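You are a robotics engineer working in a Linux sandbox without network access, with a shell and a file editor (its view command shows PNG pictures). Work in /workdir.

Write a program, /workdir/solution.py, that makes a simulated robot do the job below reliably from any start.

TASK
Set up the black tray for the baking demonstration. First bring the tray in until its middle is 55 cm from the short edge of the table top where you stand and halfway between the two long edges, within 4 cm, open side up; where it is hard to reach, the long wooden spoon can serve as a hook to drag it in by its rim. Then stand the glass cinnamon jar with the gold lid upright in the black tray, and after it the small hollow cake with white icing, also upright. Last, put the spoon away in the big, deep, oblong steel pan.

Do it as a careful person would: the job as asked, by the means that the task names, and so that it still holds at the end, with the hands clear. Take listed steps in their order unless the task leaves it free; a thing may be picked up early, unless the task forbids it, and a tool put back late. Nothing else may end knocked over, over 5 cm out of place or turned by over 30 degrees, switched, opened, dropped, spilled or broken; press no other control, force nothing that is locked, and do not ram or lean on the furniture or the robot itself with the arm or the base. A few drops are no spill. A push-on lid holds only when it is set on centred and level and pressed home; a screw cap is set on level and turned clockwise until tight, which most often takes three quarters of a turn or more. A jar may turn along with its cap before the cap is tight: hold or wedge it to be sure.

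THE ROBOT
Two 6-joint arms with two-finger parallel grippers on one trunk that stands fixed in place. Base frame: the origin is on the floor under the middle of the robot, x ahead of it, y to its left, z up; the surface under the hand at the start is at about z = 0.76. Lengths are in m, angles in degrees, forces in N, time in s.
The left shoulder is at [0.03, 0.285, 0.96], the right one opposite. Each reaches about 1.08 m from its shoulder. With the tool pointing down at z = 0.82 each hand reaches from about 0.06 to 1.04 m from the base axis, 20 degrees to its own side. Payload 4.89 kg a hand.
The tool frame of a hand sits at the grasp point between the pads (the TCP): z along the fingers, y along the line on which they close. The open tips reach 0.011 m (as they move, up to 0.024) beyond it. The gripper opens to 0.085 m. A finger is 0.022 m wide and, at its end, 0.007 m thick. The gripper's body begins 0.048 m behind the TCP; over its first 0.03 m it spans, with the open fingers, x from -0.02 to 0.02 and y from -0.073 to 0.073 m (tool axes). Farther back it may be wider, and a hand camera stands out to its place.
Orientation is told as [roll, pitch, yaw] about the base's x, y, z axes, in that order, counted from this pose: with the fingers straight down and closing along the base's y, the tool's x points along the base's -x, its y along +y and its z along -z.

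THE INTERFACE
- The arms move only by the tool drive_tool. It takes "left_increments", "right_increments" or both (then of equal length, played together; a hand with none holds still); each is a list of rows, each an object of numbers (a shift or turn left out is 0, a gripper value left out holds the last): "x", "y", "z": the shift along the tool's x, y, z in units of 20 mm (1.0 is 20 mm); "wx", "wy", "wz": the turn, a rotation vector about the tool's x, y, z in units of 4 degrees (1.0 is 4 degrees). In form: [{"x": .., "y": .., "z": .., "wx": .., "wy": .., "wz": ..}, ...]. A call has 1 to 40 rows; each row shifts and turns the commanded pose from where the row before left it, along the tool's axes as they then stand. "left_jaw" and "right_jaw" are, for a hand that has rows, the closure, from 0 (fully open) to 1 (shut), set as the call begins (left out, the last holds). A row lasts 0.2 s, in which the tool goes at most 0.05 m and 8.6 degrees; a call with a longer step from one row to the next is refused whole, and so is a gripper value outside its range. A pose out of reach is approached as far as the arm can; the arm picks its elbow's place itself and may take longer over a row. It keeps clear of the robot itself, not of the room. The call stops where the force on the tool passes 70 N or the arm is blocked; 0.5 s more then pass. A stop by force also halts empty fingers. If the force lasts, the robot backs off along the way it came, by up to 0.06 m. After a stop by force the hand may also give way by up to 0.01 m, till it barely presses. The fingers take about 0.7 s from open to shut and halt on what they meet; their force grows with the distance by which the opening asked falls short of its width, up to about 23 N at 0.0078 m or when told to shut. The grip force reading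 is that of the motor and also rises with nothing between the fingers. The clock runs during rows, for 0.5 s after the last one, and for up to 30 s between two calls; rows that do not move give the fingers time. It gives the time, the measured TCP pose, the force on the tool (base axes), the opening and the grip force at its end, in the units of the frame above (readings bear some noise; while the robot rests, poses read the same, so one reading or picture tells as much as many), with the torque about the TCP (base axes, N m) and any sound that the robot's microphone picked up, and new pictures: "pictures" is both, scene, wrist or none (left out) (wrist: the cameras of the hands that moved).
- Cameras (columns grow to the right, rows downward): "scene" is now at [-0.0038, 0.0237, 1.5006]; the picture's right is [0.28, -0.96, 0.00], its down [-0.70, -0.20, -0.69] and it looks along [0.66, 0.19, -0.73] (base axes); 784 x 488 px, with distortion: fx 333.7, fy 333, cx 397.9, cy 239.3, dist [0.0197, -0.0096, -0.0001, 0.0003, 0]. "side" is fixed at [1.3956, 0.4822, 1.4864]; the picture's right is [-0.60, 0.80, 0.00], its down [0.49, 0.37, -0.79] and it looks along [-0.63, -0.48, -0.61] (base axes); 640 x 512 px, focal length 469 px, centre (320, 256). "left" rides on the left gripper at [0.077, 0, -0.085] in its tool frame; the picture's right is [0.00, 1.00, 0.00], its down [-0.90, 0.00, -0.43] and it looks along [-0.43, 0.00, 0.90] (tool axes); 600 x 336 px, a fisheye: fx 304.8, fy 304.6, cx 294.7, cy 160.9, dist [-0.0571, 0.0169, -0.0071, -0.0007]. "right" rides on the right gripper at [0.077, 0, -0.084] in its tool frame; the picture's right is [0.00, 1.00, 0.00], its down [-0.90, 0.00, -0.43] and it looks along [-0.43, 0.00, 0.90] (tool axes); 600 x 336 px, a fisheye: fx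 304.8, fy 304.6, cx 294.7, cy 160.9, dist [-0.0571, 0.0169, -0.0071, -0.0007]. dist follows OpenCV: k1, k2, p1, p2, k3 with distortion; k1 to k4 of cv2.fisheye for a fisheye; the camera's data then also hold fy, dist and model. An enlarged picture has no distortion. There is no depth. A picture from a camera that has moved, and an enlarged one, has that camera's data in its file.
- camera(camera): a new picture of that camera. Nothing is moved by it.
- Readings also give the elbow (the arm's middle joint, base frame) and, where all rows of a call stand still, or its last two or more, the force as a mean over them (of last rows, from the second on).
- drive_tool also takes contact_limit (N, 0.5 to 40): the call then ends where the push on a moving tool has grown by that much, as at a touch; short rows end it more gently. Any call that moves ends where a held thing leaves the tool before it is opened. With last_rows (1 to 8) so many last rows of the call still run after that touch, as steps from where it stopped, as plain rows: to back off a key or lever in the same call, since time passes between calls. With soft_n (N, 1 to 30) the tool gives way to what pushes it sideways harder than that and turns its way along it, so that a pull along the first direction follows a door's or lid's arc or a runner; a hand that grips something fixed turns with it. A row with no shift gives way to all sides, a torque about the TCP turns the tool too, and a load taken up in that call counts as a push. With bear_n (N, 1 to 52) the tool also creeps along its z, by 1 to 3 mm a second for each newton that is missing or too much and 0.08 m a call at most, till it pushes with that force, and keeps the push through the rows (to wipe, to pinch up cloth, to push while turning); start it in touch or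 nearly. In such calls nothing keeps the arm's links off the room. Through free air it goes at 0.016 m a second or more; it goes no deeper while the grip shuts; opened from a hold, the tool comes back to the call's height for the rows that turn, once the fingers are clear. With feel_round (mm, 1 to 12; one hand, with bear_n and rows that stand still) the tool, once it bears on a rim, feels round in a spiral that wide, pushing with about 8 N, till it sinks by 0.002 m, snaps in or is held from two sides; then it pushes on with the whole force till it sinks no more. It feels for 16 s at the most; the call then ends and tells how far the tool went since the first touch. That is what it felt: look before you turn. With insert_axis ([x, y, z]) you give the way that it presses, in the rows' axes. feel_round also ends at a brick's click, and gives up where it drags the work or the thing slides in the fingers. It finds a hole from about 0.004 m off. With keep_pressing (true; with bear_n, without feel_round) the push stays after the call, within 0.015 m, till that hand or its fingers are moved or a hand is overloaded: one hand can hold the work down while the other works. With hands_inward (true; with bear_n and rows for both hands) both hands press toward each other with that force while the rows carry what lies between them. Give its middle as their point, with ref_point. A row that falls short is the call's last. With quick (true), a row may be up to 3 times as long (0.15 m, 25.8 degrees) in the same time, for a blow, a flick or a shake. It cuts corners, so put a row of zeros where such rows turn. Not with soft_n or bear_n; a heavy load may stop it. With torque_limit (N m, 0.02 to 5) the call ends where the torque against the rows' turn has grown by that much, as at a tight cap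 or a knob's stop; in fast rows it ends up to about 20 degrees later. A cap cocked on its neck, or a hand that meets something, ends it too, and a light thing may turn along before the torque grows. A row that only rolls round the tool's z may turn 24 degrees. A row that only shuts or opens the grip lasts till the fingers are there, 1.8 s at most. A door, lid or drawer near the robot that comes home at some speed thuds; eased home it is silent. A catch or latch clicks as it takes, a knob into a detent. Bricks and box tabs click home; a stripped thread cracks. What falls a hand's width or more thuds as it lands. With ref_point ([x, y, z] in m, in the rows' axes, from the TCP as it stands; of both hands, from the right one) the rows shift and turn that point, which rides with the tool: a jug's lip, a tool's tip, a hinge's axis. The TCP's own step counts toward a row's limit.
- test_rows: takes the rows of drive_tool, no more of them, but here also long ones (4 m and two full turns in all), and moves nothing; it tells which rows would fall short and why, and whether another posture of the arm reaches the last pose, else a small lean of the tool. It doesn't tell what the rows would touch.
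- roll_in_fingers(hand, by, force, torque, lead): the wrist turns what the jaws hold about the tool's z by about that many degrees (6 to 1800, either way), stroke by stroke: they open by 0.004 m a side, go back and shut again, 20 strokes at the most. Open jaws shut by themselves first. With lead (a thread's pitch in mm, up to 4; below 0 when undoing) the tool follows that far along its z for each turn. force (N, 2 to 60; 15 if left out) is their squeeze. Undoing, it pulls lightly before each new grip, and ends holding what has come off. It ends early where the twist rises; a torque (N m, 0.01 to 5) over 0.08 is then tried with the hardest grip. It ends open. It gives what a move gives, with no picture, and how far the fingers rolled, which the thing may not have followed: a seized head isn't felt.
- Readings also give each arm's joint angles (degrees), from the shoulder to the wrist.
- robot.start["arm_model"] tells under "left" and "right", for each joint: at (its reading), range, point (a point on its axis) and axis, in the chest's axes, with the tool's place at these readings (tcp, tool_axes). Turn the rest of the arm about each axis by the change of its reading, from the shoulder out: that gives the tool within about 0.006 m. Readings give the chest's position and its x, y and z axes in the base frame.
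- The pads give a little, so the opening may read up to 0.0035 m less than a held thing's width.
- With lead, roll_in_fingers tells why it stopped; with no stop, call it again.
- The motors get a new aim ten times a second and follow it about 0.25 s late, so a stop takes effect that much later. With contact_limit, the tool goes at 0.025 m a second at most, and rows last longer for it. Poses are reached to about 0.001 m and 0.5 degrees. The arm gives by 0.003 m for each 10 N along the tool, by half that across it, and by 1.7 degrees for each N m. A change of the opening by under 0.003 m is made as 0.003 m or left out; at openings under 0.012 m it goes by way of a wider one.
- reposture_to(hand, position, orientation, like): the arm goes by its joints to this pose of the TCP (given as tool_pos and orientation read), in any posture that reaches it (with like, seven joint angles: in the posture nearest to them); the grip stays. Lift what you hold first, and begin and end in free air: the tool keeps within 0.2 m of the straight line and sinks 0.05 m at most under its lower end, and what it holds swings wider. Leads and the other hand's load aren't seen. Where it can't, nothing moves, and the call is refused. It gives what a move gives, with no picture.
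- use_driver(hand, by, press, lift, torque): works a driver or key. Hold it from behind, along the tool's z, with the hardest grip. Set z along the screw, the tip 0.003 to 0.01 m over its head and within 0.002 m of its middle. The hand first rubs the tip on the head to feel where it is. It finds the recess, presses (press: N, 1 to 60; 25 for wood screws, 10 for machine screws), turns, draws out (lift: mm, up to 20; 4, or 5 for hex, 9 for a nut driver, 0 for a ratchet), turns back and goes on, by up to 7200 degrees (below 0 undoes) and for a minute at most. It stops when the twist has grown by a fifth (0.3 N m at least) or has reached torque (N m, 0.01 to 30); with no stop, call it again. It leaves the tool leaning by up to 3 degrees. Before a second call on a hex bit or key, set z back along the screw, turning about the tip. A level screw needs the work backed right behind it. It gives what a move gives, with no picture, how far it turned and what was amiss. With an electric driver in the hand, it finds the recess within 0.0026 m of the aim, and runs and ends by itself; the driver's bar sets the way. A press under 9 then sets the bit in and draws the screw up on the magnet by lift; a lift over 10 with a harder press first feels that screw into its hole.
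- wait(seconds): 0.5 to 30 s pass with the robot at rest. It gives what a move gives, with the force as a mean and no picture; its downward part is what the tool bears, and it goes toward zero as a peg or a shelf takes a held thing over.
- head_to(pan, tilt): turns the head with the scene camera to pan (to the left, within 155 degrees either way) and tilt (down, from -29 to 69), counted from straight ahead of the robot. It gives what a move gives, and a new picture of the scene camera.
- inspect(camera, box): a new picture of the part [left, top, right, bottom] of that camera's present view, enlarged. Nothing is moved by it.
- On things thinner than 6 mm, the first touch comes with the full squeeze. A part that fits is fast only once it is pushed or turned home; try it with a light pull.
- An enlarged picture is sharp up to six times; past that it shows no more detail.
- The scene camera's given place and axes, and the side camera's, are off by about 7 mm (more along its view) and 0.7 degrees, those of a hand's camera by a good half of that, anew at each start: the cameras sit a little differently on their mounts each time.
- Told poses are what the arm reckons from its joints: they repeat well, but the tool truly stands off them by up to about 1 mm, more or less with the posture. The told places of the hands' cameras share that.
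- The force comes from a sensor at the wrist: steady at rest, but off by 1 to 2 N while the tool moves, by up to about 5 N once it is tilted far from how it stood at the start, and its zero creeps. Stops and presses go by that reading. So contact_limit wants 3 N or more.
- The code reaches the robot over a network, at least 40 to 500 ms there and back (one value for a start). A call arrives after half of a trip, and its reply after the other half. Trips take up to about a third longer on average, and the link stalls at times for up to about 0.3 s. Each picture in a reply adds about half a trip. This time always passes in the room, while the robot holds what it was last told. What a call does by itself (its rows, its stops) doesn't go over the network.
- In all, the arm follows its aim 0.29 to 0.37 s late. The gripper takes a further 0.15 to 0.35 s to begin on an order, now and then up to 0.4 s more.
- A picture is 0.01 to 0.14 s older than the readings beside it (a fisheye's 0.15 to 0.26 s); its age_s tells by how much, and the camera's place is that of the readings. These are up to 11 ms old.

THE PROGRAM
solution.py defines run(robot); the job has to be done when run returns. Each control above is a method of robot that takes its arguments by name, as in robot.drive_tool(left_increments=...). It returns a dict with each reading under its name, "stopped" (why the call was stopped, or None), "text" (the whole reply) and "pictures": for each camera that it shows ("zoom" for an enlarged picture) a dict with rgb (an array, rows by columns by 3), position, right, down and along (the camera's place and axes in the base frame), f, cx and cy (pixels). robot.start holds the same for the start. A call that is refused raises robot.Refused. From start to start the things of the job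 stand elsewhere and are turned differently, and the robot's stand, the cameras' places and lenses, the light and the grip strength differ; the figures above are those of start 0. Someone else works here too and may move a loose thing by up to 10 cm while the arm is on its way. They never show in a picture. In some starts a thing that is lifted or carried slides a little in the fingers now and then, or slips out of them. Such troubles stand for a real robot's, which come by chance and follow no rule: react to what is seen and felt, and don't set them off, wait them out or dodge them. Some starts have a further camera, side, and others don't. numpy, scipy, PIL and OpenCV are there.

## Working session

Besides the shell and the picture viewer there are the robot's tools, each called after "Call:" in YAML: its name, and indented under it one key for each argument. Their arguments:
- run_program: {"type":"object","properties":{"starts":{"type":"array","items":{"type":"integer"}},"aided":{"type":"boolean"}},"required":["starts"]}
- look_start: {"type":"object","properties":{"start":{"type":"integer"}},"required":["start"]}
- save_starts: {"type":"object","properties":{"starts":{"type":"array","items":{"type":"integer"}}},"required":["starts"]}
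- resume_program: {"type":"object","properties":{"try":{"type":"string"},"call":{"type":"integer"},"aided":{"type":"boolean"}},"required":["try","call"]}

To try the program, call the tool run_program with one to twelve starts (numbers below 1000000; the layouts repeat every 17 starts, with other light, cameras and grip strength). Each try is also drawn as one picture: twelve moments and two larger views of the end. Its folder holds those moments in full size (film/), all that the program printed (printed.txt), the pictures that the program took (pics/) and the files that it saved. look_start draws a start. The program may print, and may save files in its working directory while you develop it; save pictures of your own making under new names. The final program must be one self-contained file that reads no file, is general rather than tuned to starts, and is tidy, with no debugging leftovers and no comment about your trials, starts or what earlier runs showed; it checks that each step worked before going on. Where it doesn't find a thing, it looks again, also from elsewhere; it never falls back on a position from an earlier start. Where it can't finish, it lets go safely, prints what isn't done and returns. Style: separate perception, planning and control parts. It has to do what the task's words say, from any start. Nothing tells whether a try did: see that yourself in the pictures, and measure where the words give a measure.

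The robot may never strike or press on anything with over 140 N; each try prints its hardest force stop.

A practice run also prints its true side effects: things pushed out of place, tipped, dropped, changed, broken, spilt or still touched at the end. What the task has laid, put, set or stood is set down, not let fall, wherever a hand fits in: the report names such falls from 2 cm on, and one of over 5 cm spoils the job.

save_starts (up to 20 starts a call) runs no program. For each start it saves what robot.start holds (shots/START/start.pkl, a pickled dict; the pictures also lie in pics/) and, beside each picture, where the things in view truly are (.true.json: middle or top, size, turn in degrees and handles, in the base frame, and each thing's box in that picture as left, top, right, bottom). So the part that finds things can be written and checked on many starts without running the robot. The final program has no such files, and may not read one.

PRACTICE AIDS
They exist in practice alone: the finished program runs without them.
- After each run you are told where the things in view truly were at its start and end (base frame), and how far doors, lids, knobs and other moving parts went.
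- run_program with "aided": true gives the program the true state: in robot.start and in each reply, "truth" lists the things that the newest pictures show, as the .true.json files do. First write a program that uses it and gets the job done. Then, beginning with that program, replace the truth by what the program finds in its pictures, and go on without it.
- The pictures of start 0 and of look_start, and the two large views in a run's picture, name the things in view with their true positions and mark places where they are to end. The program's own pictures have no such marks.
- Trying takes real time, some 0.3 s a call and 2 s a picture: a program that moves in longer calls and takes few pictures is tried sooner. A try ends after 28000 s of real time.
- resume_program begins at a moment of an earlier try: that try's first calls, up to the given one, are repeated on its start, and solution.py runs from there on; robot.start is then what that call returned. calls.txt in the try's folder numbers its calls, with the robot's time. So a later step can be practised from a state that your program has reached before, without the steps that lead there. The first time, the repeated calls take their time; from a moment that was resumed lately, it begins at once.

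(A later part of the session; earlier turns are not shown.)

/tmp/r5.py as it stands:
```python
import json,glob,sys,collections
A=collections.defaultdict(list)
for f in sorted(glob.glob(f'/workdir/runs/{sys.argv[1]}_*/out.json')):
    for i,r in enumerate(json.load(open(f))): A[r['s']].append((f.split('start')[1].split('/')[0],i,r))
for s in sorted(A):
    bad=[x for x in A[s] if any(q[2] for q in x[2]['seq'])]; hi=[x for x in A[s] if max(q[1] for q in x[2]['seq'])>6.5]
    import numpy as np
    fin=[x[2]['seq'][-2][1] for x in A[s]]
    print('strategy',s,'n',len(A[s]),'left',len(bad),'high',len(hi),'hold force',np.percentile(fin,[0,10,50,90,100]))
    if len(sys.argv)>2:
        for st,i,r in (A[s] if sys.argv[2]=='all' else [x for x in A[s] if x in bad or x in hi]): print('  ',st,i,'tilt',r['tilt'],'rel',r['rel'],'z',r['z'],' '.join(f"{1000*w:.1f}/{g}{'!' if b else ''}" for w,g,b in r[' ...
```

Call:
run_program:
  starts: [64,63,52,55,57,70,60,61]
  aided: true

```text
start 64: the program ran to its end; ended at 198 s after 119 calls; force stops 0; side effects: none; picture: runs/017_start64/film.png
truly, at the start (base frame, m): black tray middle [0.871, 0.178, 0.791], turned -86.0 degrees; skirted table top top [1.145, 0.1, 0.76], turned -180.0 degrees; sealed cinnamon jar middle [0.624, -0.126, 0.807], turned 169.0 degrees; mini iced cake middle [0.832, -0.193, 0.802], turned 155.0 degrees; wooden spoon middle [0.578, 0.25, 0.768], turned -90.0 degrees; deep steel pan middle [0.4, -0.03, 0.814], turned -90.0 degrees; lidded tub lid middle [0.485, 0.35, 0.824], turned -175.0 degrees; lidded tub middle [0.485, 0.35, 0.793], turned -175.0 degrees; steel tray middle [0.4, -0.03, 0.78], turned -90.0 degrees
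truly, at the end (base frame, m): black tray middle [0.871, 0.178, 0.791], turned -86.0 degrees; skirted table top top [1.145, 0.1, 0.76], turned -180.0 degrees; sealed cinnamon jar middle [0.624, -0.126, 0.807], turned 169.0 degrees; mini iced cake middle [0.833, -0.194, 0.803], turned 167.0 degrees; wooden spoon middle [0.578, 0.25, 0.768], turned -90.0 degrees; deep steel pan middle [0.4, -0.03, 0.814], turned -90.0 degrees; baking mat middle [1.05, 0.08, 0.761], its own corners [[1.386, 0.342, 0.761], [0.696, 0.318, 0.761], [0.714, -0.182, 0.761], [1.404, -0.158, 0.761]], 100% lying open; lidded tub lid middle [0.485, 0.35, 0.824], turned -175.0 degrees; lidded tub middle [0.485, 0.35, 0.793], turned -175.0 degrees

start 63: the program ran to its end; ended at 178 s after 102 calls; force stops 0; side effects: none; picture: runs/017_start63/film.png
truly, at the start (base frame, m): black tray middle [0.964, -0.058, 0.791], turned 96.0 degrees; skirted table top top [1.195, -0.05, 0.76], turned 180.0 degrees; sealed cinnamon jar middle [0.693, -0.3, 0.807], turned 163.0 degrees; mini iced cake middle [1.099, -0.351, 0.802], turned -20.0 degrees; wooden spoon middle [0.628, 0.1, 0.768], turned -90.0 degrees; deep steel pan middle [0.45, -0.18, 0.814], turned -90.0 degrees; lidded tub lid middle [0.535, 0.2, 0.824], turned -175.0 degrees; lidded tub middle [0.535, 0.2, 0.793], turned -175.0 degrees
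truly, at the end (base frame, m): black tray middle [0.964, -0.058, 0.791], turned 96.0 degrees; skirted table top top [1.195, -0.05, 0.76], turned 180.0 degrees; sealed cinnamon jar middle [0.693, -0.3, 0.807], turned 163.0 degrees; mini iced cake middle [1.101, -0.351, 0.802], turned -36.0 degrees; wooden spoon middle [0.628, 0.1, 0.768], turned -90.0 degrees; deep steel pan middle [0.45, -0.18, 0.814], turned -90.0 degrees; baking mat middle [1.1, -0.07, 0.761], its own corners [[1.436, 0.191, 0.761], [0.746, 0.167, 0.761], [0.765, -0.331, 0.761], [1.453, -0.308, 0.761]], 100% lying open; lidded tub lid middle [0.535, 0.2, 0.824], turned -175.0 degrees

start 52: the program ran to its end; ended at 183 s after 101 calls; force stops 0; side effects: none; picture: runs/017_start52/film.png
truly, at the start (base frame, m): black tray middle [1.029, 0.128, 0.791], turned -4.0 degrees; skirted table top top [1.145, 0.1, 0.76], turned 180.0 degrees; sealed cinnamon jar middle [0.658, -0.14, 0.807], turned -50.0 degrees; mini iced cake middle [1.065, -0.177, 0.802], turned -143.0 degrees; wooden spoon middle [0.578, 0.25, 0.768], turned -90.0 degrees; deep steel pan middle [0.4, -0.03, 0.814], turned -90.0 degrees; lidded tub lid middle [0.485, 0.35, 0.824], turned -175.0 degrees; lidded tub middle [0.485, 0.35, 0.793], turned -175.0 degrees; steel tray middle [0.4, -0.03, 0.78], turned -90.0 degrees
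truly, at the end (base frame, m): black tray middle [1.029, 0.128, 0.791], turned -4.0 degrees; skirted table top top [1.145, 0.1, 0.76], turned 180.0 degrees; sealed cinnamon jar middle [0.658, -0.14, 0.807], turned -50.0 degrees; mini iced cake middle [1.066, -0.178, 0.804], turned -149.0 degrees; wooden spoon middle [0.578, 0.25, 0.768], turned -90.0 degrees; deep steel pan middle [0.4, -0.03, 0.814], turned -90.0 degrees; baking mat middle [1.05, 0.08, 0.761], its own corners [[1.386, 0.341, 0.761], [0.697, 0.318, 0.761], [0.714, -0.182, 0.761], [1.403, -0.159, 0.761]], 100% lying open; lidded tub lid middle [0.485, 0.35, 0.824], turned -175.0 degrees; lidded tub middle [0.485, 0.35, 0.793], turned -175.0 degrees

start 55: the program ran to its end; ended at 176 s after 100 calls; force stops 0; side effects: none; picture: runs/017_start55/film.png
truly, at the start (base frame, m): black tray middle [0.981, 0.142, 0.791], turned 178.0 degrees; skirted table top top [1.195, 0.1, 0.76], turned 180.0 degrees; sealed cinnamon jar middle [0.77, -0.117, 0.809], turned -160.0 degrees; mini iced cake middle [0.871, -0.196, 0.803], turned 150.0 degrees; wooden spoon middle [0.628, 0.25, 0.768], turned -90.0 degrees; deep steel pan middle [0.45, -0.03, 0.814], turned -90.0 degrees; lidded tub lid middle [0.535, 0.35, 0.824], turned -175.0 degrees; lidded tub middle [0.535, 0.35, 0.793], turned -175.0 degrees; steel tray middle [0.45, -0.03, 0.78], turned -90.0 degrees
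truly, at the end (base frame, m): black tray middle [0.981, 0.142, 0.791], turned 178.0 degrees; skirted table top top [1.195, 0.1, 0.76], turned 180.0 degrees; sealed cinnamon jar middle [0.77, -0.117, 0.809], turned -160.0 degrees; mini iced cake middle [0.872, -0.197, 0.803], turned 148.0 degrees; wooden spoon middle [0.628, 0.25, 0.768], turned -90.0 degrees; deep steel pan middle [0.45, -0.03, 0.814], turned -90.0 degrees; baking mat middle [1.1, 0.08, 0.761], its own corners [[1.436, 0.341, 0.761], [0.747, 0.317, 0.761], [0.764, -0.182, 0.761], [1.453, -0.158, 0.761]], 100% lying open; lidded tub lid middle [0.535, 0.35, 0.824], turned -175.0 degrees; lidded tub middle [0.535, 0.35, 0.793], turned -175.0 degrees

start 57: the program ran to its end; ended at 189 s after 96 calls; force stops 0; side effects: none; picture: runs/017_start57/film.png
truly, at the start (base frame, m): black tray middle [0.881, 0.202, 0.791], turned -10.0 degrees; skirted table top top [1.145, 0.1, 0.76], turned 180.0 degrees; sealed cinnamon jar middle [0.587, -0.143, 0.807], turned 135.0 degrees; mini iced cake middle [0.814, -0.194, 0.803], turned 89.0 degrees; wooden spoon middle [0.578, 0.25, 0.768], turned -90.0 degrees; deep steel pan middle [0.4, -0.03, 0.814], turned -90.0 degrees; lidded tub lid middle [0.485, 0.35, 0.824], turned -175.0 degrees; lidded tub middle [0.485, 0.35, 0.793], turned -175.0 degrees; steel tray middle [0.4, -0.03, 0.78], turned -90.0 degrees
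truly, at the end (base frame, m): black tray middle [0.881, 0.201, 0.791], turned -10.0 degrees; skirted table top top [1.145, 0.1, 0.76], turned 180.0 degrees; sealed cinnamon jar middle [0.587, -0.143, 0.807], turned 135.0 degrees; mini iced cake middle [0.815, -0.193, 0.803], turned 85.0 degrees; wooden spoon middle [0.578, 0.25, 0.768], turned -90.0 degrees; deep steel pan middle [0.4, -0.03, 0.814], turned -90.0 degrees; lidded tub lid middle [0.485, 0.35, 0.824], turned -175.0 degrees; baking mat middle [1.05, 0.08, 0.761], its own corners [[1.386, 0.341, 0.761], [0.697, 0.317, 0.761], [0.714, -0.182, 0.761], [1.403, -0.158, 0.761]], 100% lying open; lidded tub middle [0.485, 0.35, 0.793], turned -175.0 degrees; steel tray middle [0.4, -0.03, 0.78], turned -90.0 degrees

start 70: the program ran to its end; ended at 173 s after 109 calls; force stops 0; side effects: none; picture: runs/017_start70/film.png
truly, at the start (base frame, m): black tray middle [0.95, 0.09, 0.791], turned 179.0 degrees; skirted table top top [1.145, 0.0, 0.76], turned 180.0 degrees; sealed cinnamon jar middle [0.702, -0.248, 0.808], turned -179.0 degrees; mini iced cake middle [0.97, -0.23, 0.802], turned -180.0 degrees; wooden spoon middle [0.578, 0.15, 0.768], turned -90.0 degrees; deep steel pan middle [0.4, -0.13, 0.814], turned -90.0 degrees; lidded tub lid middle [0.485, 0.25, 0.824], turned -175.0 degrees; steel tray middle [0.4, -0.13, 0.78], turned -90.0 degrees; lidded tub middle [0.485, 0.25, 0.793], turned -175.0 degrees
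truly, at the end (base frame, m): black tray middle [0.95, 0.09, 0.791], turned 179.0 degrees; skirted table top top [1.145, 0.0, 0.76], turned 180.0 degrees; sealed cinnamon jar middle [0.702, -0.248, 0.808], turned -179.0 degrees; mini iced cake middle [0.97, -0.23, 0.804], turned -159.0 degrees; wooden spoon middle [0.578, 0.15, 0.768], turned -90.0 degrees; deep steel pan middle [0.4, -0.13, 0.814], turned -90.0 degrees; baking mat middle [1.05, -0.02, 0.761], its own corners [[1.386, 0.241, 0.761], [0.697, 0.217, 0.761], [0.714, -0.282, 0.761], [1.403, -0.258, 0.761]], 100% lying open; lidded tub lid middle [0.485, 0.25, 0.824], turned -175.0 degrees; lidded tub middle [0.485, 0.25, 0.793], turned -175.0 degrees
2 the cake slipped out of the fingers

start 60: the program ran to its end; ended at 171 s after 89 calls; force stops 0; side effects: mini c broken; picture: runs/017_start60/film.png
truly, at the start (base frame, m): black tray middle [0.877, 0.078, 0.791], turned -20.0 degrees; skirted table top top [1.145, 0.1, 0.76], turned 180.0 degrees; sealed cinnamon jar middle [0.705, -0.192, 0.808], turned -32.0 degrees; mini iced cake middle [1.012, -0.146, 0.804], turned 69.0 degrees; wooden spoon middle [0.578, 0.25, 0.768], turned -90.0 degrees; deep steel pan middle [0.4, -0.03, 0.814], turned -90.0 degrees; lidded tub lid middle [0.485, 0.35, 0.824], turned -175.0 degrees; lidded tub middle [0.485, 0.35, 0.793], turned -175.0 degrees; steel tray middle [0.4, -0.03, 0.78], turned -90.0 degrees
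truly, at the end (base frame, m): black tray middle [0.877, 0.078, 0.791], turned -20.0 degrees; skirted table top top [1.145, 0.1, 0.76], turned 180.0 degrees; sealed cinnamon jar middle [0.705, -0.192, 0.808], turned -32.0 degrees; mini iced cake middle [1.014, -0.148, 0.804], turned 61.0 degrees; wooden spoon middle [0.578, 0.25, 0.768], turned -90.0 degrees; deep steel pan middle [0.4, -0.03, 0.814], turned -90.0 degrees; baking mat middle [1.05, 0.08, 0.761], its own corners [[1.386, 0.341, 0.761], [0.697, 0.317, 0.761], [0.714, -0.182, 0.761], [1.403, -0.158, 0.761]], 100% lying open; lidded tub lid middle [0.485, 0.35, 0.824], turned -175.0 degrees; lidded tub middle [0.485, 0.35, 0.793], turned -175.0 degrees

start 61: the program ran to its end; ended at 172 s after 115 calls; force stops 0; side effects: none; picture: runs/017_start61/film.png
truly, at the start (base frame, m): black tray middle [0.996, 0.02, 0.791], turned -169.0 degrees; skirted table top top [1.145, 0.0, 0.76], turned 180.0 degrees; sealed cinnamon jar middle [0.8, -0.237, 0.809], turned 163.0 degrees; mini iced cake middle [1.068, -0.289, 0.802], turned -59.0 degrees; wooden spoon middle [0.578, 0.15, 0.768], turned -90.0 degrees; deep steel pan middle [0.4, -0.13, 0.814], turned -90.0 degrees; lidded tub lid middle [0.485, 0.25, 0.824], turned -175.0 degrees; steel tray middle [0.4, -0.13, 0.78], turned -90.0 degrees; lidded tub middle [0.485, 0.25, 0.793], turned -175.0 degrees
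truly, at the end (base frame, m): black tray middle [0.996, 0.02, 0.791], turned -169.0 degrees; skirted table top top [1.145, 0.0, 0.76], turned 180.0 degrees; sealed cinnamon jar middle [0.8, -0.237, 0.809], turned 163.0 degrees; mini iced cake middle [1.067, -0.289, 0.803], turned -52.0 degrees; wooden spoon middle [0.578, 0.15, 0.768], turned -90.0 degrees; deep steel pan middle [0.4, -0.13, 0.814], turned -90.0 degrees; baking mat middle [1.05, -0.02, 0.761], its own corners [[1.386, 0.241, 0.761], [0.697, 0.218, 0.761], [0.714, -0.282, 0.761], [1.403, -0.258, 0.761]], 100% lying open; lidded tub lid middle [0.485, 0.25, 0.824], turned -175.0 degrees; lidded tub middle [0.485, 0.25, 0.793], turned -175.0 degrees
```

```bash
cd /workdir; python /tmp/r5.py 017 all; grep -c "left the tool" runs/017*/log.txt
```

```text
strategy (0.028, [53, 49.8, 46.6], [0, -15, -28, -40, 15, 28, 40, -48]) n 80 left 0 high 1 hold force [0.3  1.1  1.5  2.31 3.2 ]
   52 0 tilt 40 rel -97 z [0.834, 0.835, 4] 52.1/3.0 52.1/2.7 52.1/2.3 52.1/2.5
   52 1 tilt 40 rel -110 z [0.832, 0.833, 3] 54.0/2.4 53.7/1.9 53.7/1.9 53.7/1.6
   52 2 tilt 40 rel -140 z [0.834, 0.833, 3] 52.1/2.8 52.1/3.6 52.1/3.2 52.1/2.2
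   52 3 tilt 40 rel -118 z [0.833, 0.834, 3] 53.7/1.8 53.7/1.7 53.7/1.9 53.7/1.2
   52 4 tilt 40 rel -104 z [0.834, 0.833, 4] 53.7/1.7 53.7/1.9 53.7/1.5 53.7/1.3
   52 5 tilt 40 rel -120 z [0.834, 0.833, 10] 50.8/2.6 50.8/1.7 50.8/1.6 50.5/1.8
   52 6 tilt 40 rel -134 z [0.834, 0.833, 4] 53.7/1.5 53.7/1.4 53.7/1.2 53.7/1.1
   52 7 tilt 40 rel -131 z [0.834, 0.828, 3] 52.4/1.1 52.4/1.3 52.4/1.1 52.4/1.6
   52 8 tilt 40 rel -111 z [0.833, 0.833, 3] 51.6/2.4 51.6/2.2 51.6/2.4 51.6/2.3
   52 9 tilt 40 rel -95 z [0.833, 0.833, 3] 52.9/0.8 52.9/1.3 52.9/1.3 52.9/0.6
   55 0 tilt 0 rel -158 z [0.833, 0.834, 3] 53.6/2.3 53.6/1.3 53.6/1.4 53.6/1.3
   55 1 tilt 15 rel -151 z [0.833, 0.833, 4] 53.6/1.4 53.6/1.3 53.6/1.3 53.6/1.1
   55 2 tilt 15 rel -138 z [0.833, 0.833, 3] 52.8/2.8 52.8/1.6 52.8/2.4 52.8/1.5
   55 3 tilt 15 rel -142 z [0.833, 0.833, 3] 52.5/2.1 52.5/2.4 52.5/2.1 52.5/1.8
   55 4 tilt 28 rel -158 z [0.833, 0.833, 4] 53.6/1.6 54.1/1.6 53.6/1.1 53.6/1.2
   55 5 tilt 40 rel -176 z [0.834, 0.833, 4] 52.5/2.1 52.5/2.3 52.5/1.8 52.5/1.9
   55 6 tilt 48 rel 179 z [0.833, 0.833, 4] 53.6/2.5 53.3/1.5 53.3/1.8 53.3/1.7
   55 7 tilt 48 rel 165 z [0.832, 0.832, 3] 53.6/0.9 53.6/1.2 53.6/1.1 53.6/1.1
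   55 8 tilt 48 rel 179 z [0.833, 0.833, 3] 52.5/2.1 52.5/2.3 52.5/2.4 52.5/2.4
   55 9 tilt 48 rel -166 z [0.832, 0.833, 3] 53.6/0.8 53.6/1.3 53.6/1.2 53.6/1.2
   57 0 tilt 15 rel -6 z [0.834, 0.833, 3] 53.9/1.9 53.9/1.4 53.9/1.6 53.9/1.7
   57 1 tilt 0 rel -29 z [0.833, 0.833, 3] 53.6/1.9 53.6/1.9 53.6/2.0 53.6/2.1
   57 2 tilt 15 rel -20 z [0.834, 0.833, 4] 53.1/1.2 53.1/1.5 53.6/2.1 53.6/1.1
   57 3 tilt 40 rel -48 z [0.832, 0.833, 4] 53.1/1.7 53.1/0.9 53.6/1.6 53.1/1.3
   57 4 tilt 40 rel -58 z [0.833, 0.832, 3] 53.9/1.7 53.9/1.7 53.6/1.5 53.6/1.2
   57 5 tilt 48 rel -72 z [0.833, 0.833, 3] 53.6/2.3 53.6/2.0 53.6/2.1 53.6/1.3
   57 6 tilt 40 rel -48 z [0.833, 0.833, 3] 53.6/1.5 53.6/1.2 53.6/1.5 53.6/1.7
   57 7 tilt 28 rel -36 z [0.834, 0.834, 4] 53.6/1.6 53.6/2.4 53.6/1.8 53.6/1.6
   57 8 tilt 48 rel -61 z [0.833, 0.833, 7] 50.5/1.9 50.5/2.4 50.5/2.0 50.5/2.3
   57 9 tilt 48 rel -62 z [0.833, 0.834, 3] 53.6/1.4 53.6/1.5 53.6/1.4 53.6/2.0
   60 0 tilt 40 rel 14 z [0.834, 0.834, 3] 53.6/1.6 53.6/1.6 53.6/1.4 53.6/1.1
   60 1 tilt 28 rel 0 z [0.833, 0.834, 3] 53.2/2.1 53.2/2.6 53.2/2.3 53.2/2.7
   60 2 tilt 28 rel 16 z [0.835, 0.833, 3] 53.6/1.9 53.6/2.2 53.6/1.9 53.6/2.7
   60 3 tilt 28 rel 0 z [0.834, 0.833, 3] 52.8/2.6 52.8/2.1 52.8/2.9 52.8/2.1
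   60 4 tilt 40 rel 12 z [0.834, 0.835, 3] 52.2/1.5 52.2/2.0 52.2/1.3 52.2/1.2
   60 5 tilt 40 rel 48 z [0.835, 0.834, 3] 53.2/1.0 53.6/1.6 53.2/1.2 53.2/1.3
   60 6 tilt 28 rel 31 z [0.835, 0.834, 5] 53.6/2.3 53.6/2.3 53.6/1.9 53.6/1.7
   60 7 tilt 28 rel 4 z [0.834, 0.834, 3] 52.2/3.5 52.2/2.6 52.2/2.7 52.2/3.6
   60 8 tilt 28 rel 4 z [0.834, 0.833, 4] 50.8/1.9 50.8/2.6 50.8/2.1 50.8/1.6
   60 9 tilt 40 rel 9 z [0.834, 0.834, 3] 51.4/1.2 51.4/1.1 51.4/1.6 51.4/0.9
   61 0 tilt 40 rel 172 z [0.806, 0.807, 3] 51.5/4.0 53.2/1.1 53.2/1.3 53.2/1.6
   61 1 tilt 40 rel 148 z [0.833, 0.834, 4] 53.5/1.1 53.5/1.4 53.5/1.3 53.5/1.4
   61 2 tilt 40 rel 170 z [0.832, 0.832, 3] 52.4/1.4 52.4/1.4 52.4/1.1 52.4/1.1
   61 3 tilt 40 rel -172 z [0.834, 0.833, 8] 48.4/3.5 48.4/3.3 48.4/3.2 48.4/3.4
   61 4 tilt 28 rel 173 z [0.833, 0.833, 4] 54.0/1.1 54.0/0.8 54.0/1.3 54.0/1.3
   61 5 tilt 28 rel 144 z [0.833, 0.833, 3] 53.2/1.9 53.2/0.9 53.2/1.1 53.2/1.6
   61 6 tilt 40 rel 121 z [0.834, 0.833, 3] 52.1/1.9 51.5/1.4 51.5/1.6 51.5/1.8
   61 7 tilt 28 rel 132 z [0.833, 0.834, 3] 52.4/1.6 52.4/1.5 52.4/1.6 52.4/1.1
   61 8 tilt 40 rel 116 z [0.834, 0.833, 4] 54.0/1.5 54.0/1.5 54.0/1.1 54.0/0.9
   61 9 tilt 28 rel 142 z [0.833, 0.834, 3] 53.2/1.7 53.2/1.4 53.2/1.4 53.2/1.6
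   63 0 tilt 40 rel 140 z [0.832, 0.832, 3] 53.6/2.9 53.6/2.1 53.6/2.0 53.6/2.0
   63 1 tilt 40 rel 110 z [0.803, 0.803, 4] 54.4/2.2 54.1/2.1 54.1/2.0 53.1/9.2
   63 2 tilt 40 rel 118 z [0.832, 0.832, 4] 54.1/1.4 54.1/1.5 54.1/1.6 54.1/1.6
   63 3 tilt 40 rel 126 z [0.832, 0.833, 3] 53.6/1.8 53.1/0.6 53.1/1.1 53.1/1.1
   63 4 tilt 40 rel 112 z [0.831, 0.832, 3] 54.4/2.6 54.4/1.1 54.4/2.2 54.4/2.1
   63 5 tilt 40 rel 126 z [0.832, 0.831, 3] 54.1/1.8 53.6/1.4 53.6/1.1 53.6/0.8
   63 6 tilt 40 rel 149 z [0.832, 0.832, 5] 54.1/1.9 54.1/1.7 54.1/1.7 54.1/1.6
   63 7 tilt 40 rel 128 z [0.83, 0.83, 3] 53.6/0.8 53.6/1.5 53.6/1.3 53.6/1.1
   63 8 tilt 40 rel 119 z [0.832, 0.833, 5] 53.6/1.9 53.6/1.4 53.6/1.1 53.6/1.7
   63 9 tilt 40 rel 151 z [0.832, 0.833, 4] 53.1/2.2 53.1/1.4 53.1/1.8 53.1/1.6
   64 0 tilt 0 rel -20 z [0.832, 0.833, 3] 51.3/2.6 51.3/1.8 51.3/2.3 51.3/2.2
   64 1 tilt 15 rel -19 z [0.833, 0.833, 4] 53.9/1.1 53.9/1.1 53.9/1.0 53.9/0.6
   64 2 tilt 28 rel -33 z [0.833, 0.834, 3] 53.6/2.0 53.6/2.0 53.6/2.5 53.6/2.1
   64 3 tilt 28 rel -48 z [0.833, 0.833, 4] 53.9/0.7 53.9/1.3 53.9/1.3 53.9/1.1
   64 4 tilt 28 rel -44 z [0.833, 0.833, 3] 53.6/1.8 53.6/2.0 53.6/1.5 53.6/1.7
   64 5 tilt 40 rel -46 z [0.833, 0.834, 4] 53.6/1.3 53.6/0.8 53.6/1.4 53.6/0.9
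   64 6 tilt 28 rel -66 z [0.834, 0.833, 4] 53.6/1.4 53.6/1.3 53.6/1.9 53.6/1.6
   64 7 tilt 28 rel -72 z [0.833, 0.834, 5] 53.6/1.1 53.6/1.3 53.6/1.3 53.6/0.8
   64 8 tilt 28 rel -88 z [0.833, 0.834, 3] 52.8/1.5 52.8/1.2 52.8/1.4 52.8/1.9
   64 9 tilt 40 rel -58 z [0.833, 0.833, 4] 52.5/1.4 52.5/1.0 52.5/1.2 52.5/1.0
   70 0 tilt 48 rel 38 z [0.834, 0.832, 3] 54.0/2.5 54.0/2.1 54.0/2.0 54.0/2.0
   70 1 tilt 28 rel 32 z [0.834, 0.833, 4] 53.2/1.2 53.2/1.7 53.2/0.9 53.2/1.7
   70 2 tilt 28 rel 48 z 0.833 53.6/1.1 53.6/0.8 53.6/0.3 53.6/0.3
   70 3 tilt 15 rel 28 z [0.834, 0.835, 4] 52.4/1.8 52.4/1.4 52.4/1.2 52.4/1.1
   70 4 tilt 28 rel 42 z [0.833, 0.834, 3] 53.6/1.3 53.6/1.3 53.6/1.3 53.6/1.7
   70 5 tilt 40 rel 34 z [0.834, 0.834, 4] 53.6/1.1 53.6/1.5 53.6/1.3 53.6/1.2
   70 6 tilt 28 rel 57 z [0.833, 0.828, 3] 52.4/1.9 52.1/0.3 52.4/1.3 52.1/1.5
   70 7 tilt 28 rel 60 z [0.833, 0.806, 3] 53.6/1.1 53.2/1.3 53.2/0.7 53.2/1.3
   70 8 tilt 15 rel 38 z [0.833, 0.833, 4] 53.6/1.4 53.6/1.3 53.6/1.2 53.6/0.8
   70 9 tilt 40 rel 29 z [0.834, 0.831, 3] 53.2/1.1 53.2/1.3 52.8/0.6 52.8/0.6
runs/017_start52/log.txt:8
runs/017_start55/log.txt:6
runs/017_start57/log.txt:4
runs/017_start60/log.txt:3
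runs/017_start61/log.txt:8
runs/017_start63/log.txt:8
runs/017_start64/log.txt:7
runs/017_start70/log.txt:6
```

```bash
cd /workdir && ls && cat dev/control.py && cat dev/job.py
```

```text
build.sh
dev
geo.py
mk5.sh
pics
runs
shots
solution.py
start0
util.py

# ======================================================================================
# Control
# ======================================================================================

FINGERS_DOWN = np.diag([-1.0, 1.0, -1.0])
ROW_SHIFT, ROW_TURN, ROW_TIME, MOST_ROWS = 0.02, 4.0, 0.2, 40
BRISK, STEADY, DRAG, GENTLE, CREEP = 0.20, 0.12, 0.06, 0.025, 0.008     # speeds in m/s


class Trouble(Exception):
    """Something went otherwise than planned; the step may be tried again."""


class Hand:
    """One arm with its gripper and camera."""

    def __init__(self, robot, side):
        self.robot, self.side = robot, side
        self.arm = Arm(side, robot.start)
        self.reading = robot.start

    @property
    def pose(self):
        turn = Rotation.from_euler("xyz", self.reading[self.side + "_orientation"], degrees=True)
        return make_pose(self.reading[self.side + "_tool_pos"], turn.as_matrix() @ FINGERS_DOWN)

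    @property
    def opening(self):
        return self.reading[self.side + "_gripper_width"]

    @property
    def squeeze(self):
        return self.reading[self.side + "_grasp_force"]

    def _drive(self, rows, opening=None, **options):
        if opening is not None:
            options[self.side + "_jaw"] = float(np.clip(1 - opening / OPEN, 0, 1))
        try:
            self.reading = self.robot.drive_tool(**{self.side + "_increments": rows}, **options)
        except self.robot.Refused as refusal:
            raise Trouble(f"the robot refused a move: {refusal}") from refusal
        return self.reading["stopped"]

    def _rows(self, path, speed):
        """Rows that run from the present pose along the path, easing in and out."""
        path = np.concatenate([self.pose[None], path])
        turn_speed = np.radians(38.0 if speed >= BRISK else 28.0)
        times = [max(np.linalg.norm(place_of(b) - place_of(a)) / speed,
                     np.linalg.norm(turn_between(a, b)) / turn_speed, 1e-6) for a, b in zip(path, path[1:])]
        times = np.concatenate([[0], np.cumsum(times)])
        shares = np.concatenate([[0.5], np.ones(int(times[-1] / ROW_TIME)), [0.5]])
        rows, last = [], path[0]
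        for index in np.interp(np.cumsum(shares) / shares.sum() * times[-1], times, np.arange(len(path))):
            i = min(int(index), len(path) - 2)
            pose = between(path[i], path[i + 1], [index - i])[0]
            shift = last[:3, :3].T @ (place_of(pose) - place_of(last)) / ROW_SHIFT
            turn = np.degrees(turn_between(last, pose)) / ROW_TURN
            rows.append(dict(zip(("x", "y", "z", "wx", "wy", "wz"), map(float, (*shift, *turn)))))
            last = pose
        return rows

    def follow(self, path, speed=STEADY, opening=None, **options):
        """Moves through the poses; returns why the robot stopped early, or None."""
        rows = self._rows(np.reshape(path, (-1, 4, 4)), speed)
        for first in range(0, len(rows), MOST_ROWS):
            stopped = self._drive(rows[first:first + MOST_ROWS], opening, **options)
            if stopped:
                return stopped
        return None

    def go(self, path, speed=STEADY, opening=None):
        """A move that is expected to meet nothing."""
        stopped = self.follow(path, speed, opening)
        miss = np.linalg.norm(place_of(self.pose) - place_of(np.reshape(path, (-1, 4, 4))[-1]))
        if stopped or miss > 0.015:
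            raise Trouble(f"the {self.side} hand didn't get there: {stopped or 'out of reach'}")

    def feel(self, goal, speed=GENTLE, force=4.0):
        """Moves towards the goal till it touches something; returns the way that is left."""
        self.follow(goal, speed, contact_limit=force)
        return np.linalg.norm(place_of(self.pose) - place_of(goal))

    def travel(self, goal, things, opening=None):
        for leg in self.arm.free_way(self.pose, goal, things, max(self.opening, opening or 0)):
            self.go(leg, BRISK, opening)

    def set_opening(self, opening):
        if self._drive([{}], opening):      # a light touch can end the call before the fingers are there
            self._drive([{}], opening)

    def steady_squeeze(self):
        """Waits until the fingers have come to rest, and returns their mean squeeze."""
        readings = [(self.opening, self.squeeze)]
        for _ in range(12):
            if self._drive([{}] * 3):
                readings.clear()
            readings.append((self.opening, self.squeeze))
            if len(readings) >= 3 and np.ptp(readings[-3:], axis=0)[0] < 0.0007:
                break
        return np.mean(readings[-3:], axis=0)[1]

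    def take_picture(self):
        self._drive([{}], pictures="wrist")
        return self.reading["pictures"][self.side]


class Load:
    """A jar, cake or spoon in a hand."""

    LEAST_WIDTHS = {"jar": 0.045, "spoon": 0.005}
    CAKE_OPENINGS = (0.053, 0.0498, 0.0466)     # the cake is soft: the first of them that holds it is used

    def __init__(self, hand, name, pose):
        self.hand, self.name = hand, name
        self.held = inverse(hand.pose) @ pose
        self.held[1, 3] = 0.0           # the fingers bring it to their middle

    @property
    def pose(self):
        return self.hand.pose @ self.held

    def is_held(self):
        if self.name == "cake":
            return self.hand.squeeze > 1.0 or self.hand.steady_squeeze() > 0.3
        return ((self.hand.squeeze > 8.0 or self.hand.steady_squeeze() > 1.0)
                and self.hand.opening > self.LEAST_WIDTHS[self.name])

    def grasp(self):
        """On the cake the jaws may open and shut again by themselves, so they have to rest before it is lifted."""
        for opening in self.CAKE_OPENINGS if self.name == "cake" else [0.0]:
            self.hand.set_opening(opening)
            if self.hand.steady_squeeze() > 0.9 if self.name == "cake" else self.is_held():
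                return
        raise Trouble(f"the fingers didn't get hold of the {self.name}")

    def _move(self, poses, speed=STEADY, **options):
        """Takes the thing through the poses, or till it touches something if a contact_limit is given."""
        path = np.reshape(poses, (-1, 4, 4)) @ inverse(self.held)
        for _ in range(4):
            stopped = self.hand.follow(path, speed, **options)
            if not self.is_held():
                raise Trouble(f"the {self.name} slipped out of the fingers")
            if not stopped or (options and "left the tool" not in stopped):
                return
            if "left the tool" not in stopped:
                break
            nearest = np.argmin(np.linalg.norm(place_of(path) - place_of(self.hand.pose), axis=1))
            path = path[min(nearest + 1, len(path) - 1):]
        raise Trouble(f"the {self.name} couldn't be carried on: {stopped}")

    def carry(self, target, things):
        """Lifts the thing and brings it over the target."""
        up, across, _ = carry_legs(self.name, self.pose, target, without(things, self.name))
        self._move(up[1:])
        self._move(across[1:])

    def note_slide(self, picture):
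        """Measures how far the spoon has slid along its handle."""
        seen = find([picture], LOOKS[self.name], self.pose, (0.03, 0.002), 2)
        if seen.score > LOOKS[self.name].sure:
            self.held = self.held @ level_pose((inverse(self.pose) @ seen.pose)[0, 3], 0.0, 0.0)

    def set_down(self, spot):
        """Lowers the thing until it is felt to stand."""
        self._move(shifted(spot, (self.pose[2, 3] - spot[2, 3]) * UP), DRAG)
        self._move(shifted(spot, 0.015 * UP), GENTLE, contact_limit=4.0)
        if self.pose[2, 3] - spot[2, 3] > 0.04:
            raise Trouble(f"something is in the way of the {self.name}")
        self._move(shifted(spot, -0.003 * UP), CREEP, contact_limit=3.0)

    def put_back(self, origin, things):
        """Sets the thing down where it came from or, failing that, on whatever is under it."""
        try:
            self.carry(origin, things)
            self.set_down(origin)
        except Trouble:
            if self.is_held():
                self.hand.feel(shifted(self.hand.pose, (TABLE_Z - self.pose[2, 3]) * UP), force=3.0)


# ======================================================================================
# The job
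# ======================================================================================

VIEW_DISTANCES = {"tray": 0.37, "pan": 0.34, "spoon": 0.31, "tub": 0.33, "jar": 0.28, "cake": 0.28}
# along and across the table, the camera's distance, and the hand's heading counted from the table's length
SURVEY_VIEWS = ((0.26, 0.14, 0.35, -75), (0.12, 0.0, 0.45, 0), (0.42, 0.0, 0.47, 0), (0.30, -0.02, 0.33, 75))
RETREATS = {"tray": 0.06, "jar": 0.085, "cake": 0.085, "spoon": 0.13}
HOMES = {"jar": "tray", "cake": "tray", "spoon": "pan"}
TRAY_TOLERANCE = 0.018
MOST_DEEDS = 14             # tries of all steps together

Step = namedtuple("Step", "words is_done do")


class Scene:
    """Knows where the table and the things are, and moves head and hands to see them."""

    def __init__(self, robot):
        self.robot = robot
        self.hands = [Hand(robot, side) for side in ("left", "right")]
        self.mounts = {hand.side: np.eye(4) for hand in self.hands}
        self.table, self.overview, self.head_pan, self.things = None, None, 0.0, {}

    def on_table(self, along, across=0.0):
        return self.table @ level_pose(along, across, 0.0)

    def park(self, but=None):
        for hand in self.hands:
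            if hand is not but and gap(hand.pose, hand.arm.rest_pose()) > 0.01:
                hand.travel(hand.arm.rest_pose(), self.things, OPEN)

    def head_picture(self):
        self.park()
        return Picture(self.robot.head_to(pan=self.head_pan, tilt=50.0)["pictures"]["scene"])

    def hand_picture(self, hand):
        picture = Picture(hand.take_picture(), self.mounts[hand.side])
        picture.hide_fingers(hand.pose, hand.opening)
        return picture

    def view(self, target, distance, hands, heading=None):
        """A picture of a point, by whichever of the hands sees it best; None if it is beyond them."""
        merit, pose, hand = max(((*plan_view(hand.arm, target, self.things, hand.pose, distance, heading), hand)
                                 for hand in hands), key=lambda view: view[0])
        if not np.isfinite(merit):
            return None
        self.park(but=hand)
        hand.travel(pose, self.things, OPEN)
        return self.hand_picture(hand)

    def find_table(self):
        """The table from the head camera: its pose lies in the middle of the near edge, x along it."""
        for self.head_pan in (0.0, 35.0, -35.0):
            self.overview = self.head_picture()
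            seen = find([self.overview], LOOKS["table"], level_pose(0.35, 0.0), (0.3, 0.5), 80)
            if seen.score > LOOKS["table"].sure and seen.share > 0.8:
                self.table = seen.pose
                return
        raise Trouble("the table wasn't found")

    def survey(self):
        """Each hand looks at the table from several sides, to learn how its camera sits; returns the pictures."""
        pictures = []
        for hand in self.hands:
            views = [self.view(place_of(self.on_table(along, across)), distance, [hand], yaw_of(self.table) + turn)
                     for along, across, distance, turn in SURVEY_VIEWS]
            views = [picture for picture in views if picture]
            self.mounts[hand.side] = find_mount(views, self.table)
            for picture in views:
                picture.pose = picture.told_pose @ self.mounts[hand.side]
            pictures += views
        return pictures

    def measure_table(self, pictures):
        """The table's edges from the hand cameras, which are more exact than the head's."""
        for picture, (name, pose) in product(pictures, self.things.items()):
            picture.hide_thing(name, pose)
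        seen = find(pictures, LOOKS["table"]._replace(step=0.006), self.table, 0.04, 3)
        if seen.score < LOOKS["table"].sure:
            raise Trouble("the table's edges weren't found")
        self.table = seen.pose

    def settled(self, name, pose):
        """The pose at the height of whatever is under it."""
        under = [holder for holder in ("tray", "pan") if name in HOMES and self.holds(holder, place_of(pose))]
        return level_pose(*place_of(pose)[:2], TABLE_Z + sum(SHAPES[holder].floor for holder in under), yaw_of(pose))

    def holds(self, holder, points):
        if holder not in self.things:
            return False
        local = apply(inverse(self.things[holder]), np.reshape(points, (-1, 3)))
        return bool((outline_distance(SHAPES[holder], local[:, :2]) < 0).all())

    def guesses(self, name):
        """Places to look for a thing, the likeliest first."""
        def from_head():
            return find([self.overview], LOOKS[name], self.on_table(0.55), (0.55, SIDE)).pose

        yield self.things[name] if name in self.things else from_head()
        self.overview = self.head_picture()
        yield from_head()
        for along, across in product((0.15, 0.42, 0.69, 0.96), (-0.16, 0.16)):
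            yield self.on_table(along, across)

    def locate(self, name, effort=None):
        """Finds a thing with a hand camera, from right above it as far as the arms allow."""
        for guess in islice(self.guesses(name), effort):
            for _ in range(3):
                guess = self.settled(name, guess)
                picture = self.view(middle_of(name, guess), VIEW_DISTANCES[name], self.hands)
                seen = picture and find([picture], LOOKS[name], guess, 0.17)
                if not seen or seen.score < 0.8 * LOOKS[name].sure or seen.share < 0.4:
                    break
                if gap(seen.pose, guess) < 0.05 and seen.score > LOOKS[name].sure:
                    self.things[name] = self.settled(name, seen.pose)
                    return self.things[name]
                guess = seen.pose
        raise Trouble(f"the {name} wasn't found")

    def confirm(self, name, picture):
        """Checks in a close picture that a thing is still where it was, and brings its pose up to date."""
        known, look = self.things[name], LOOKS[name]
        for other, pose in without(self.things, name).items():
            if other in HOMES and self.holds(name, place_of(pose)):
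                picture.hide_thing(other, pose)
        there, nearby = find([picture], look, known, 0.0, 0), find([picture], look, known, 0.12, 15)
        moved = nearby.score > look.sure and nearby.score * nearby.share > there.score * there.share + 0.08
        if moved or (there.share > 0.15 and there.score < 0.05):
            raise Trouble(f"the {name} isn't where it was")
        if name != "tray" and there.score > look.sure:      # of the tray too little shows from close by
            self.things[name] = there.pose


class Job:
    def __init__(self, robot):
        self.scene = Scene(robot)
        self.things, self.hands = self.scene.things, self.scene.hands
        self.steps = [Step("bring the tray in", self.tray_is_in, self.bring_tray_in)] + [
            Step(f"put the {name} in the {home}", partial(self.is_home, name), partial(self.put_home, name))
            for name, home in HOMES.items()]
        self.left_to_do = self.steps
        self.blocked = []           # grips that the fingers couldn't get to

    def get_ready(self):
        self.scene.find_table()
        pictures = self.scene.survey()
        with suppress(Trouble):
            self.scene.locate("tub", effort=1)      # it only matters as something to keep clear of
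        for name in ("pan", "spoon", "jar", "cake"):
            self.scene.locate(name)
        self.scene.measure_table(pictures)

    def choose(self, what, planner, *task):
        """The better of the two hands' plans, and that hand; the other one is put out of the way."""
        plan = best_of(planner(hand.arm, self.things, self.blocked, *task) for hand in self.hands)
        if plan is None:
            raise Trouble(f"neither hand can {what}")
        hand = next(hand for hand in self.hands if hand.side == plan.side)
        self.scene.park(but=hand)
        return plan, hand

    def reach(self, hand, name, grip):
        """Brings the open fingers round a thing, looking twice on the way whether it is still there."""
        offset = place_of(grip) - place_of(self.things[name])
        hand.travel(backed(grip, APPROACH), self.things, OPENINGS[name])
        try:
            for distance in (0.055, 0.0):
                self.scene.confirm(name, self.scene.hand_picture(hand))
                grip = make_pose(place_of(self.things[name]) + offset, grip[:3, :3])
                if distance:
                    hand.go(backed(grip, distance))
            if hand.feel(grip, force=5.0) > 0.005:
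                self.blocked.append(grip)
                raise Trouble(f"the fingers touched something on their way to the {name}")
        except Trouble:
            hand.follow(backed(grip, APPROACH))
            raise

    def let_go(self, hand, name):
        hand.set_opening(OPENINGS[name])
        risen = shifted(hand.pose, 0.015 * UP)
        hand.follow([risen, backed(risen, RETREATS[name])])

    # ---- the tray ----

    def tray_is_in(self):
        return gap(self.scene.locate("tray"), self.scene.on_table(TRAY_GOAL)) < TRAY_TOLERANCE

    def bring_tray_in(self):
        goal = place_of(self.scene.on_table(TRAY_GOAL))
        riders = [name for name in HOMES if self.scene.holds("tray", place_of(self.things[name]))]
        plan, hand = self.choose("draw the tray in", plan_drag, goal, riders)
        tray = self.things["tray"]
        self.reach(hand, "tray", plan.grip)
        try:
            hand.set_opening(0.0)
            if not 0.001 < hand.opening < 0.012:
                raise Trouble("the fingers didn't get hold of the tray's rim")
            path, start = drag_path(hand.pose, tray, plan.target), hand.pose
            hand.follow(np.concatenate([shifted(path, 0.003 * UP), path[-1:]]), DRAG)
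            for name in riders + ["tray"]:
                self.things[name] = self.scene.settled(name, hand.pose @ inverse(start) @ self.things[name])
        finally:
            self.let_go(hand, "tray")

    # ---- jar, cake and spoon ----

    def is_home(self, name):
        if HOMES[name] != "tray":       # the tray has just been looked at
            self.scene.locate(HOMES[name])
        return self.scene.holds(HOMES[name], place_of(self.scene.locate(name)))

    def spots(self, name):
        return pan_spots(self.things["pan"]) if name == "spoon" else tray_spots(self.things["tray"])

    def put_home(self, name):
        plan, hand = self.choose(f"put the {name} in the {HOMES[name]}", plan_transfer, name, self.spots(name))
        self.reach(hand, name, plan.grip)
        origin = self.things[name]
        load = Load(hand, name, origin)
        try:
            load.grasp()
            spot = self.carry_over(load, plan.target)
            load.set_down(spot)
        except Trouble:
            if load.is_held():
                load.put_back(origin, self.things)
            raise
        finally:
            self.things[name] = self.scene.settled(name, load.pose)
            self.let_go(hand, name)

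    def carry_over(self, load, spot):
        """Carries the load to above its spot, and looks whether its home is still there; returns the spot."""
        home = HOMES[load.name]
        in_home = inverse(self.things[home]) @ spot
        load.carry(spot, self.things)
        picture = self.scene.hand_picture(load.hand)
        if load.name == "spoon":
            load.note_slide(picture)
        picture.hide_thing(load.name, load.pose)
        self.scene.confirm(home, picture)
        return self.things[home] @ in_home

    # ---- the whole ----

    def next_step(self):
        """Looks at each step's outcome in turn; returns the first step that isn't done, or None."""
        for i, step in enumerate(self.steps):
            if not step.is_done():
                self.left_to_do = self.steps[i:]
                return step
        self.left_to_do = []
        return None

    def carry_out(self):
        self.get_ready()
        for _ in range(MOST_DEEDS):
            try:
                step = self.next_step()
                if step is None:
                    return
                step.do()
            except Trouble as trouble:
                print(f"Trouble: {trouble}. Looking again.")
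        if self.next_step():
            raise Trouble("too many tries went wrong")


def run(robot):
    job = Job(robot)
    try:
        job.carry_out()
        print("The tray is in, jar and cake stand in it, and the spoon lies in the pan.")
    except (Trouble, robot.Refused) as trouble:
        print(f"Giving up: {trouble}. Not done: {'; '.join(step.words for step in job.left_to_do)}.")
    with suppress(Trouble, robot.Refused):
        job.scene.park()
```

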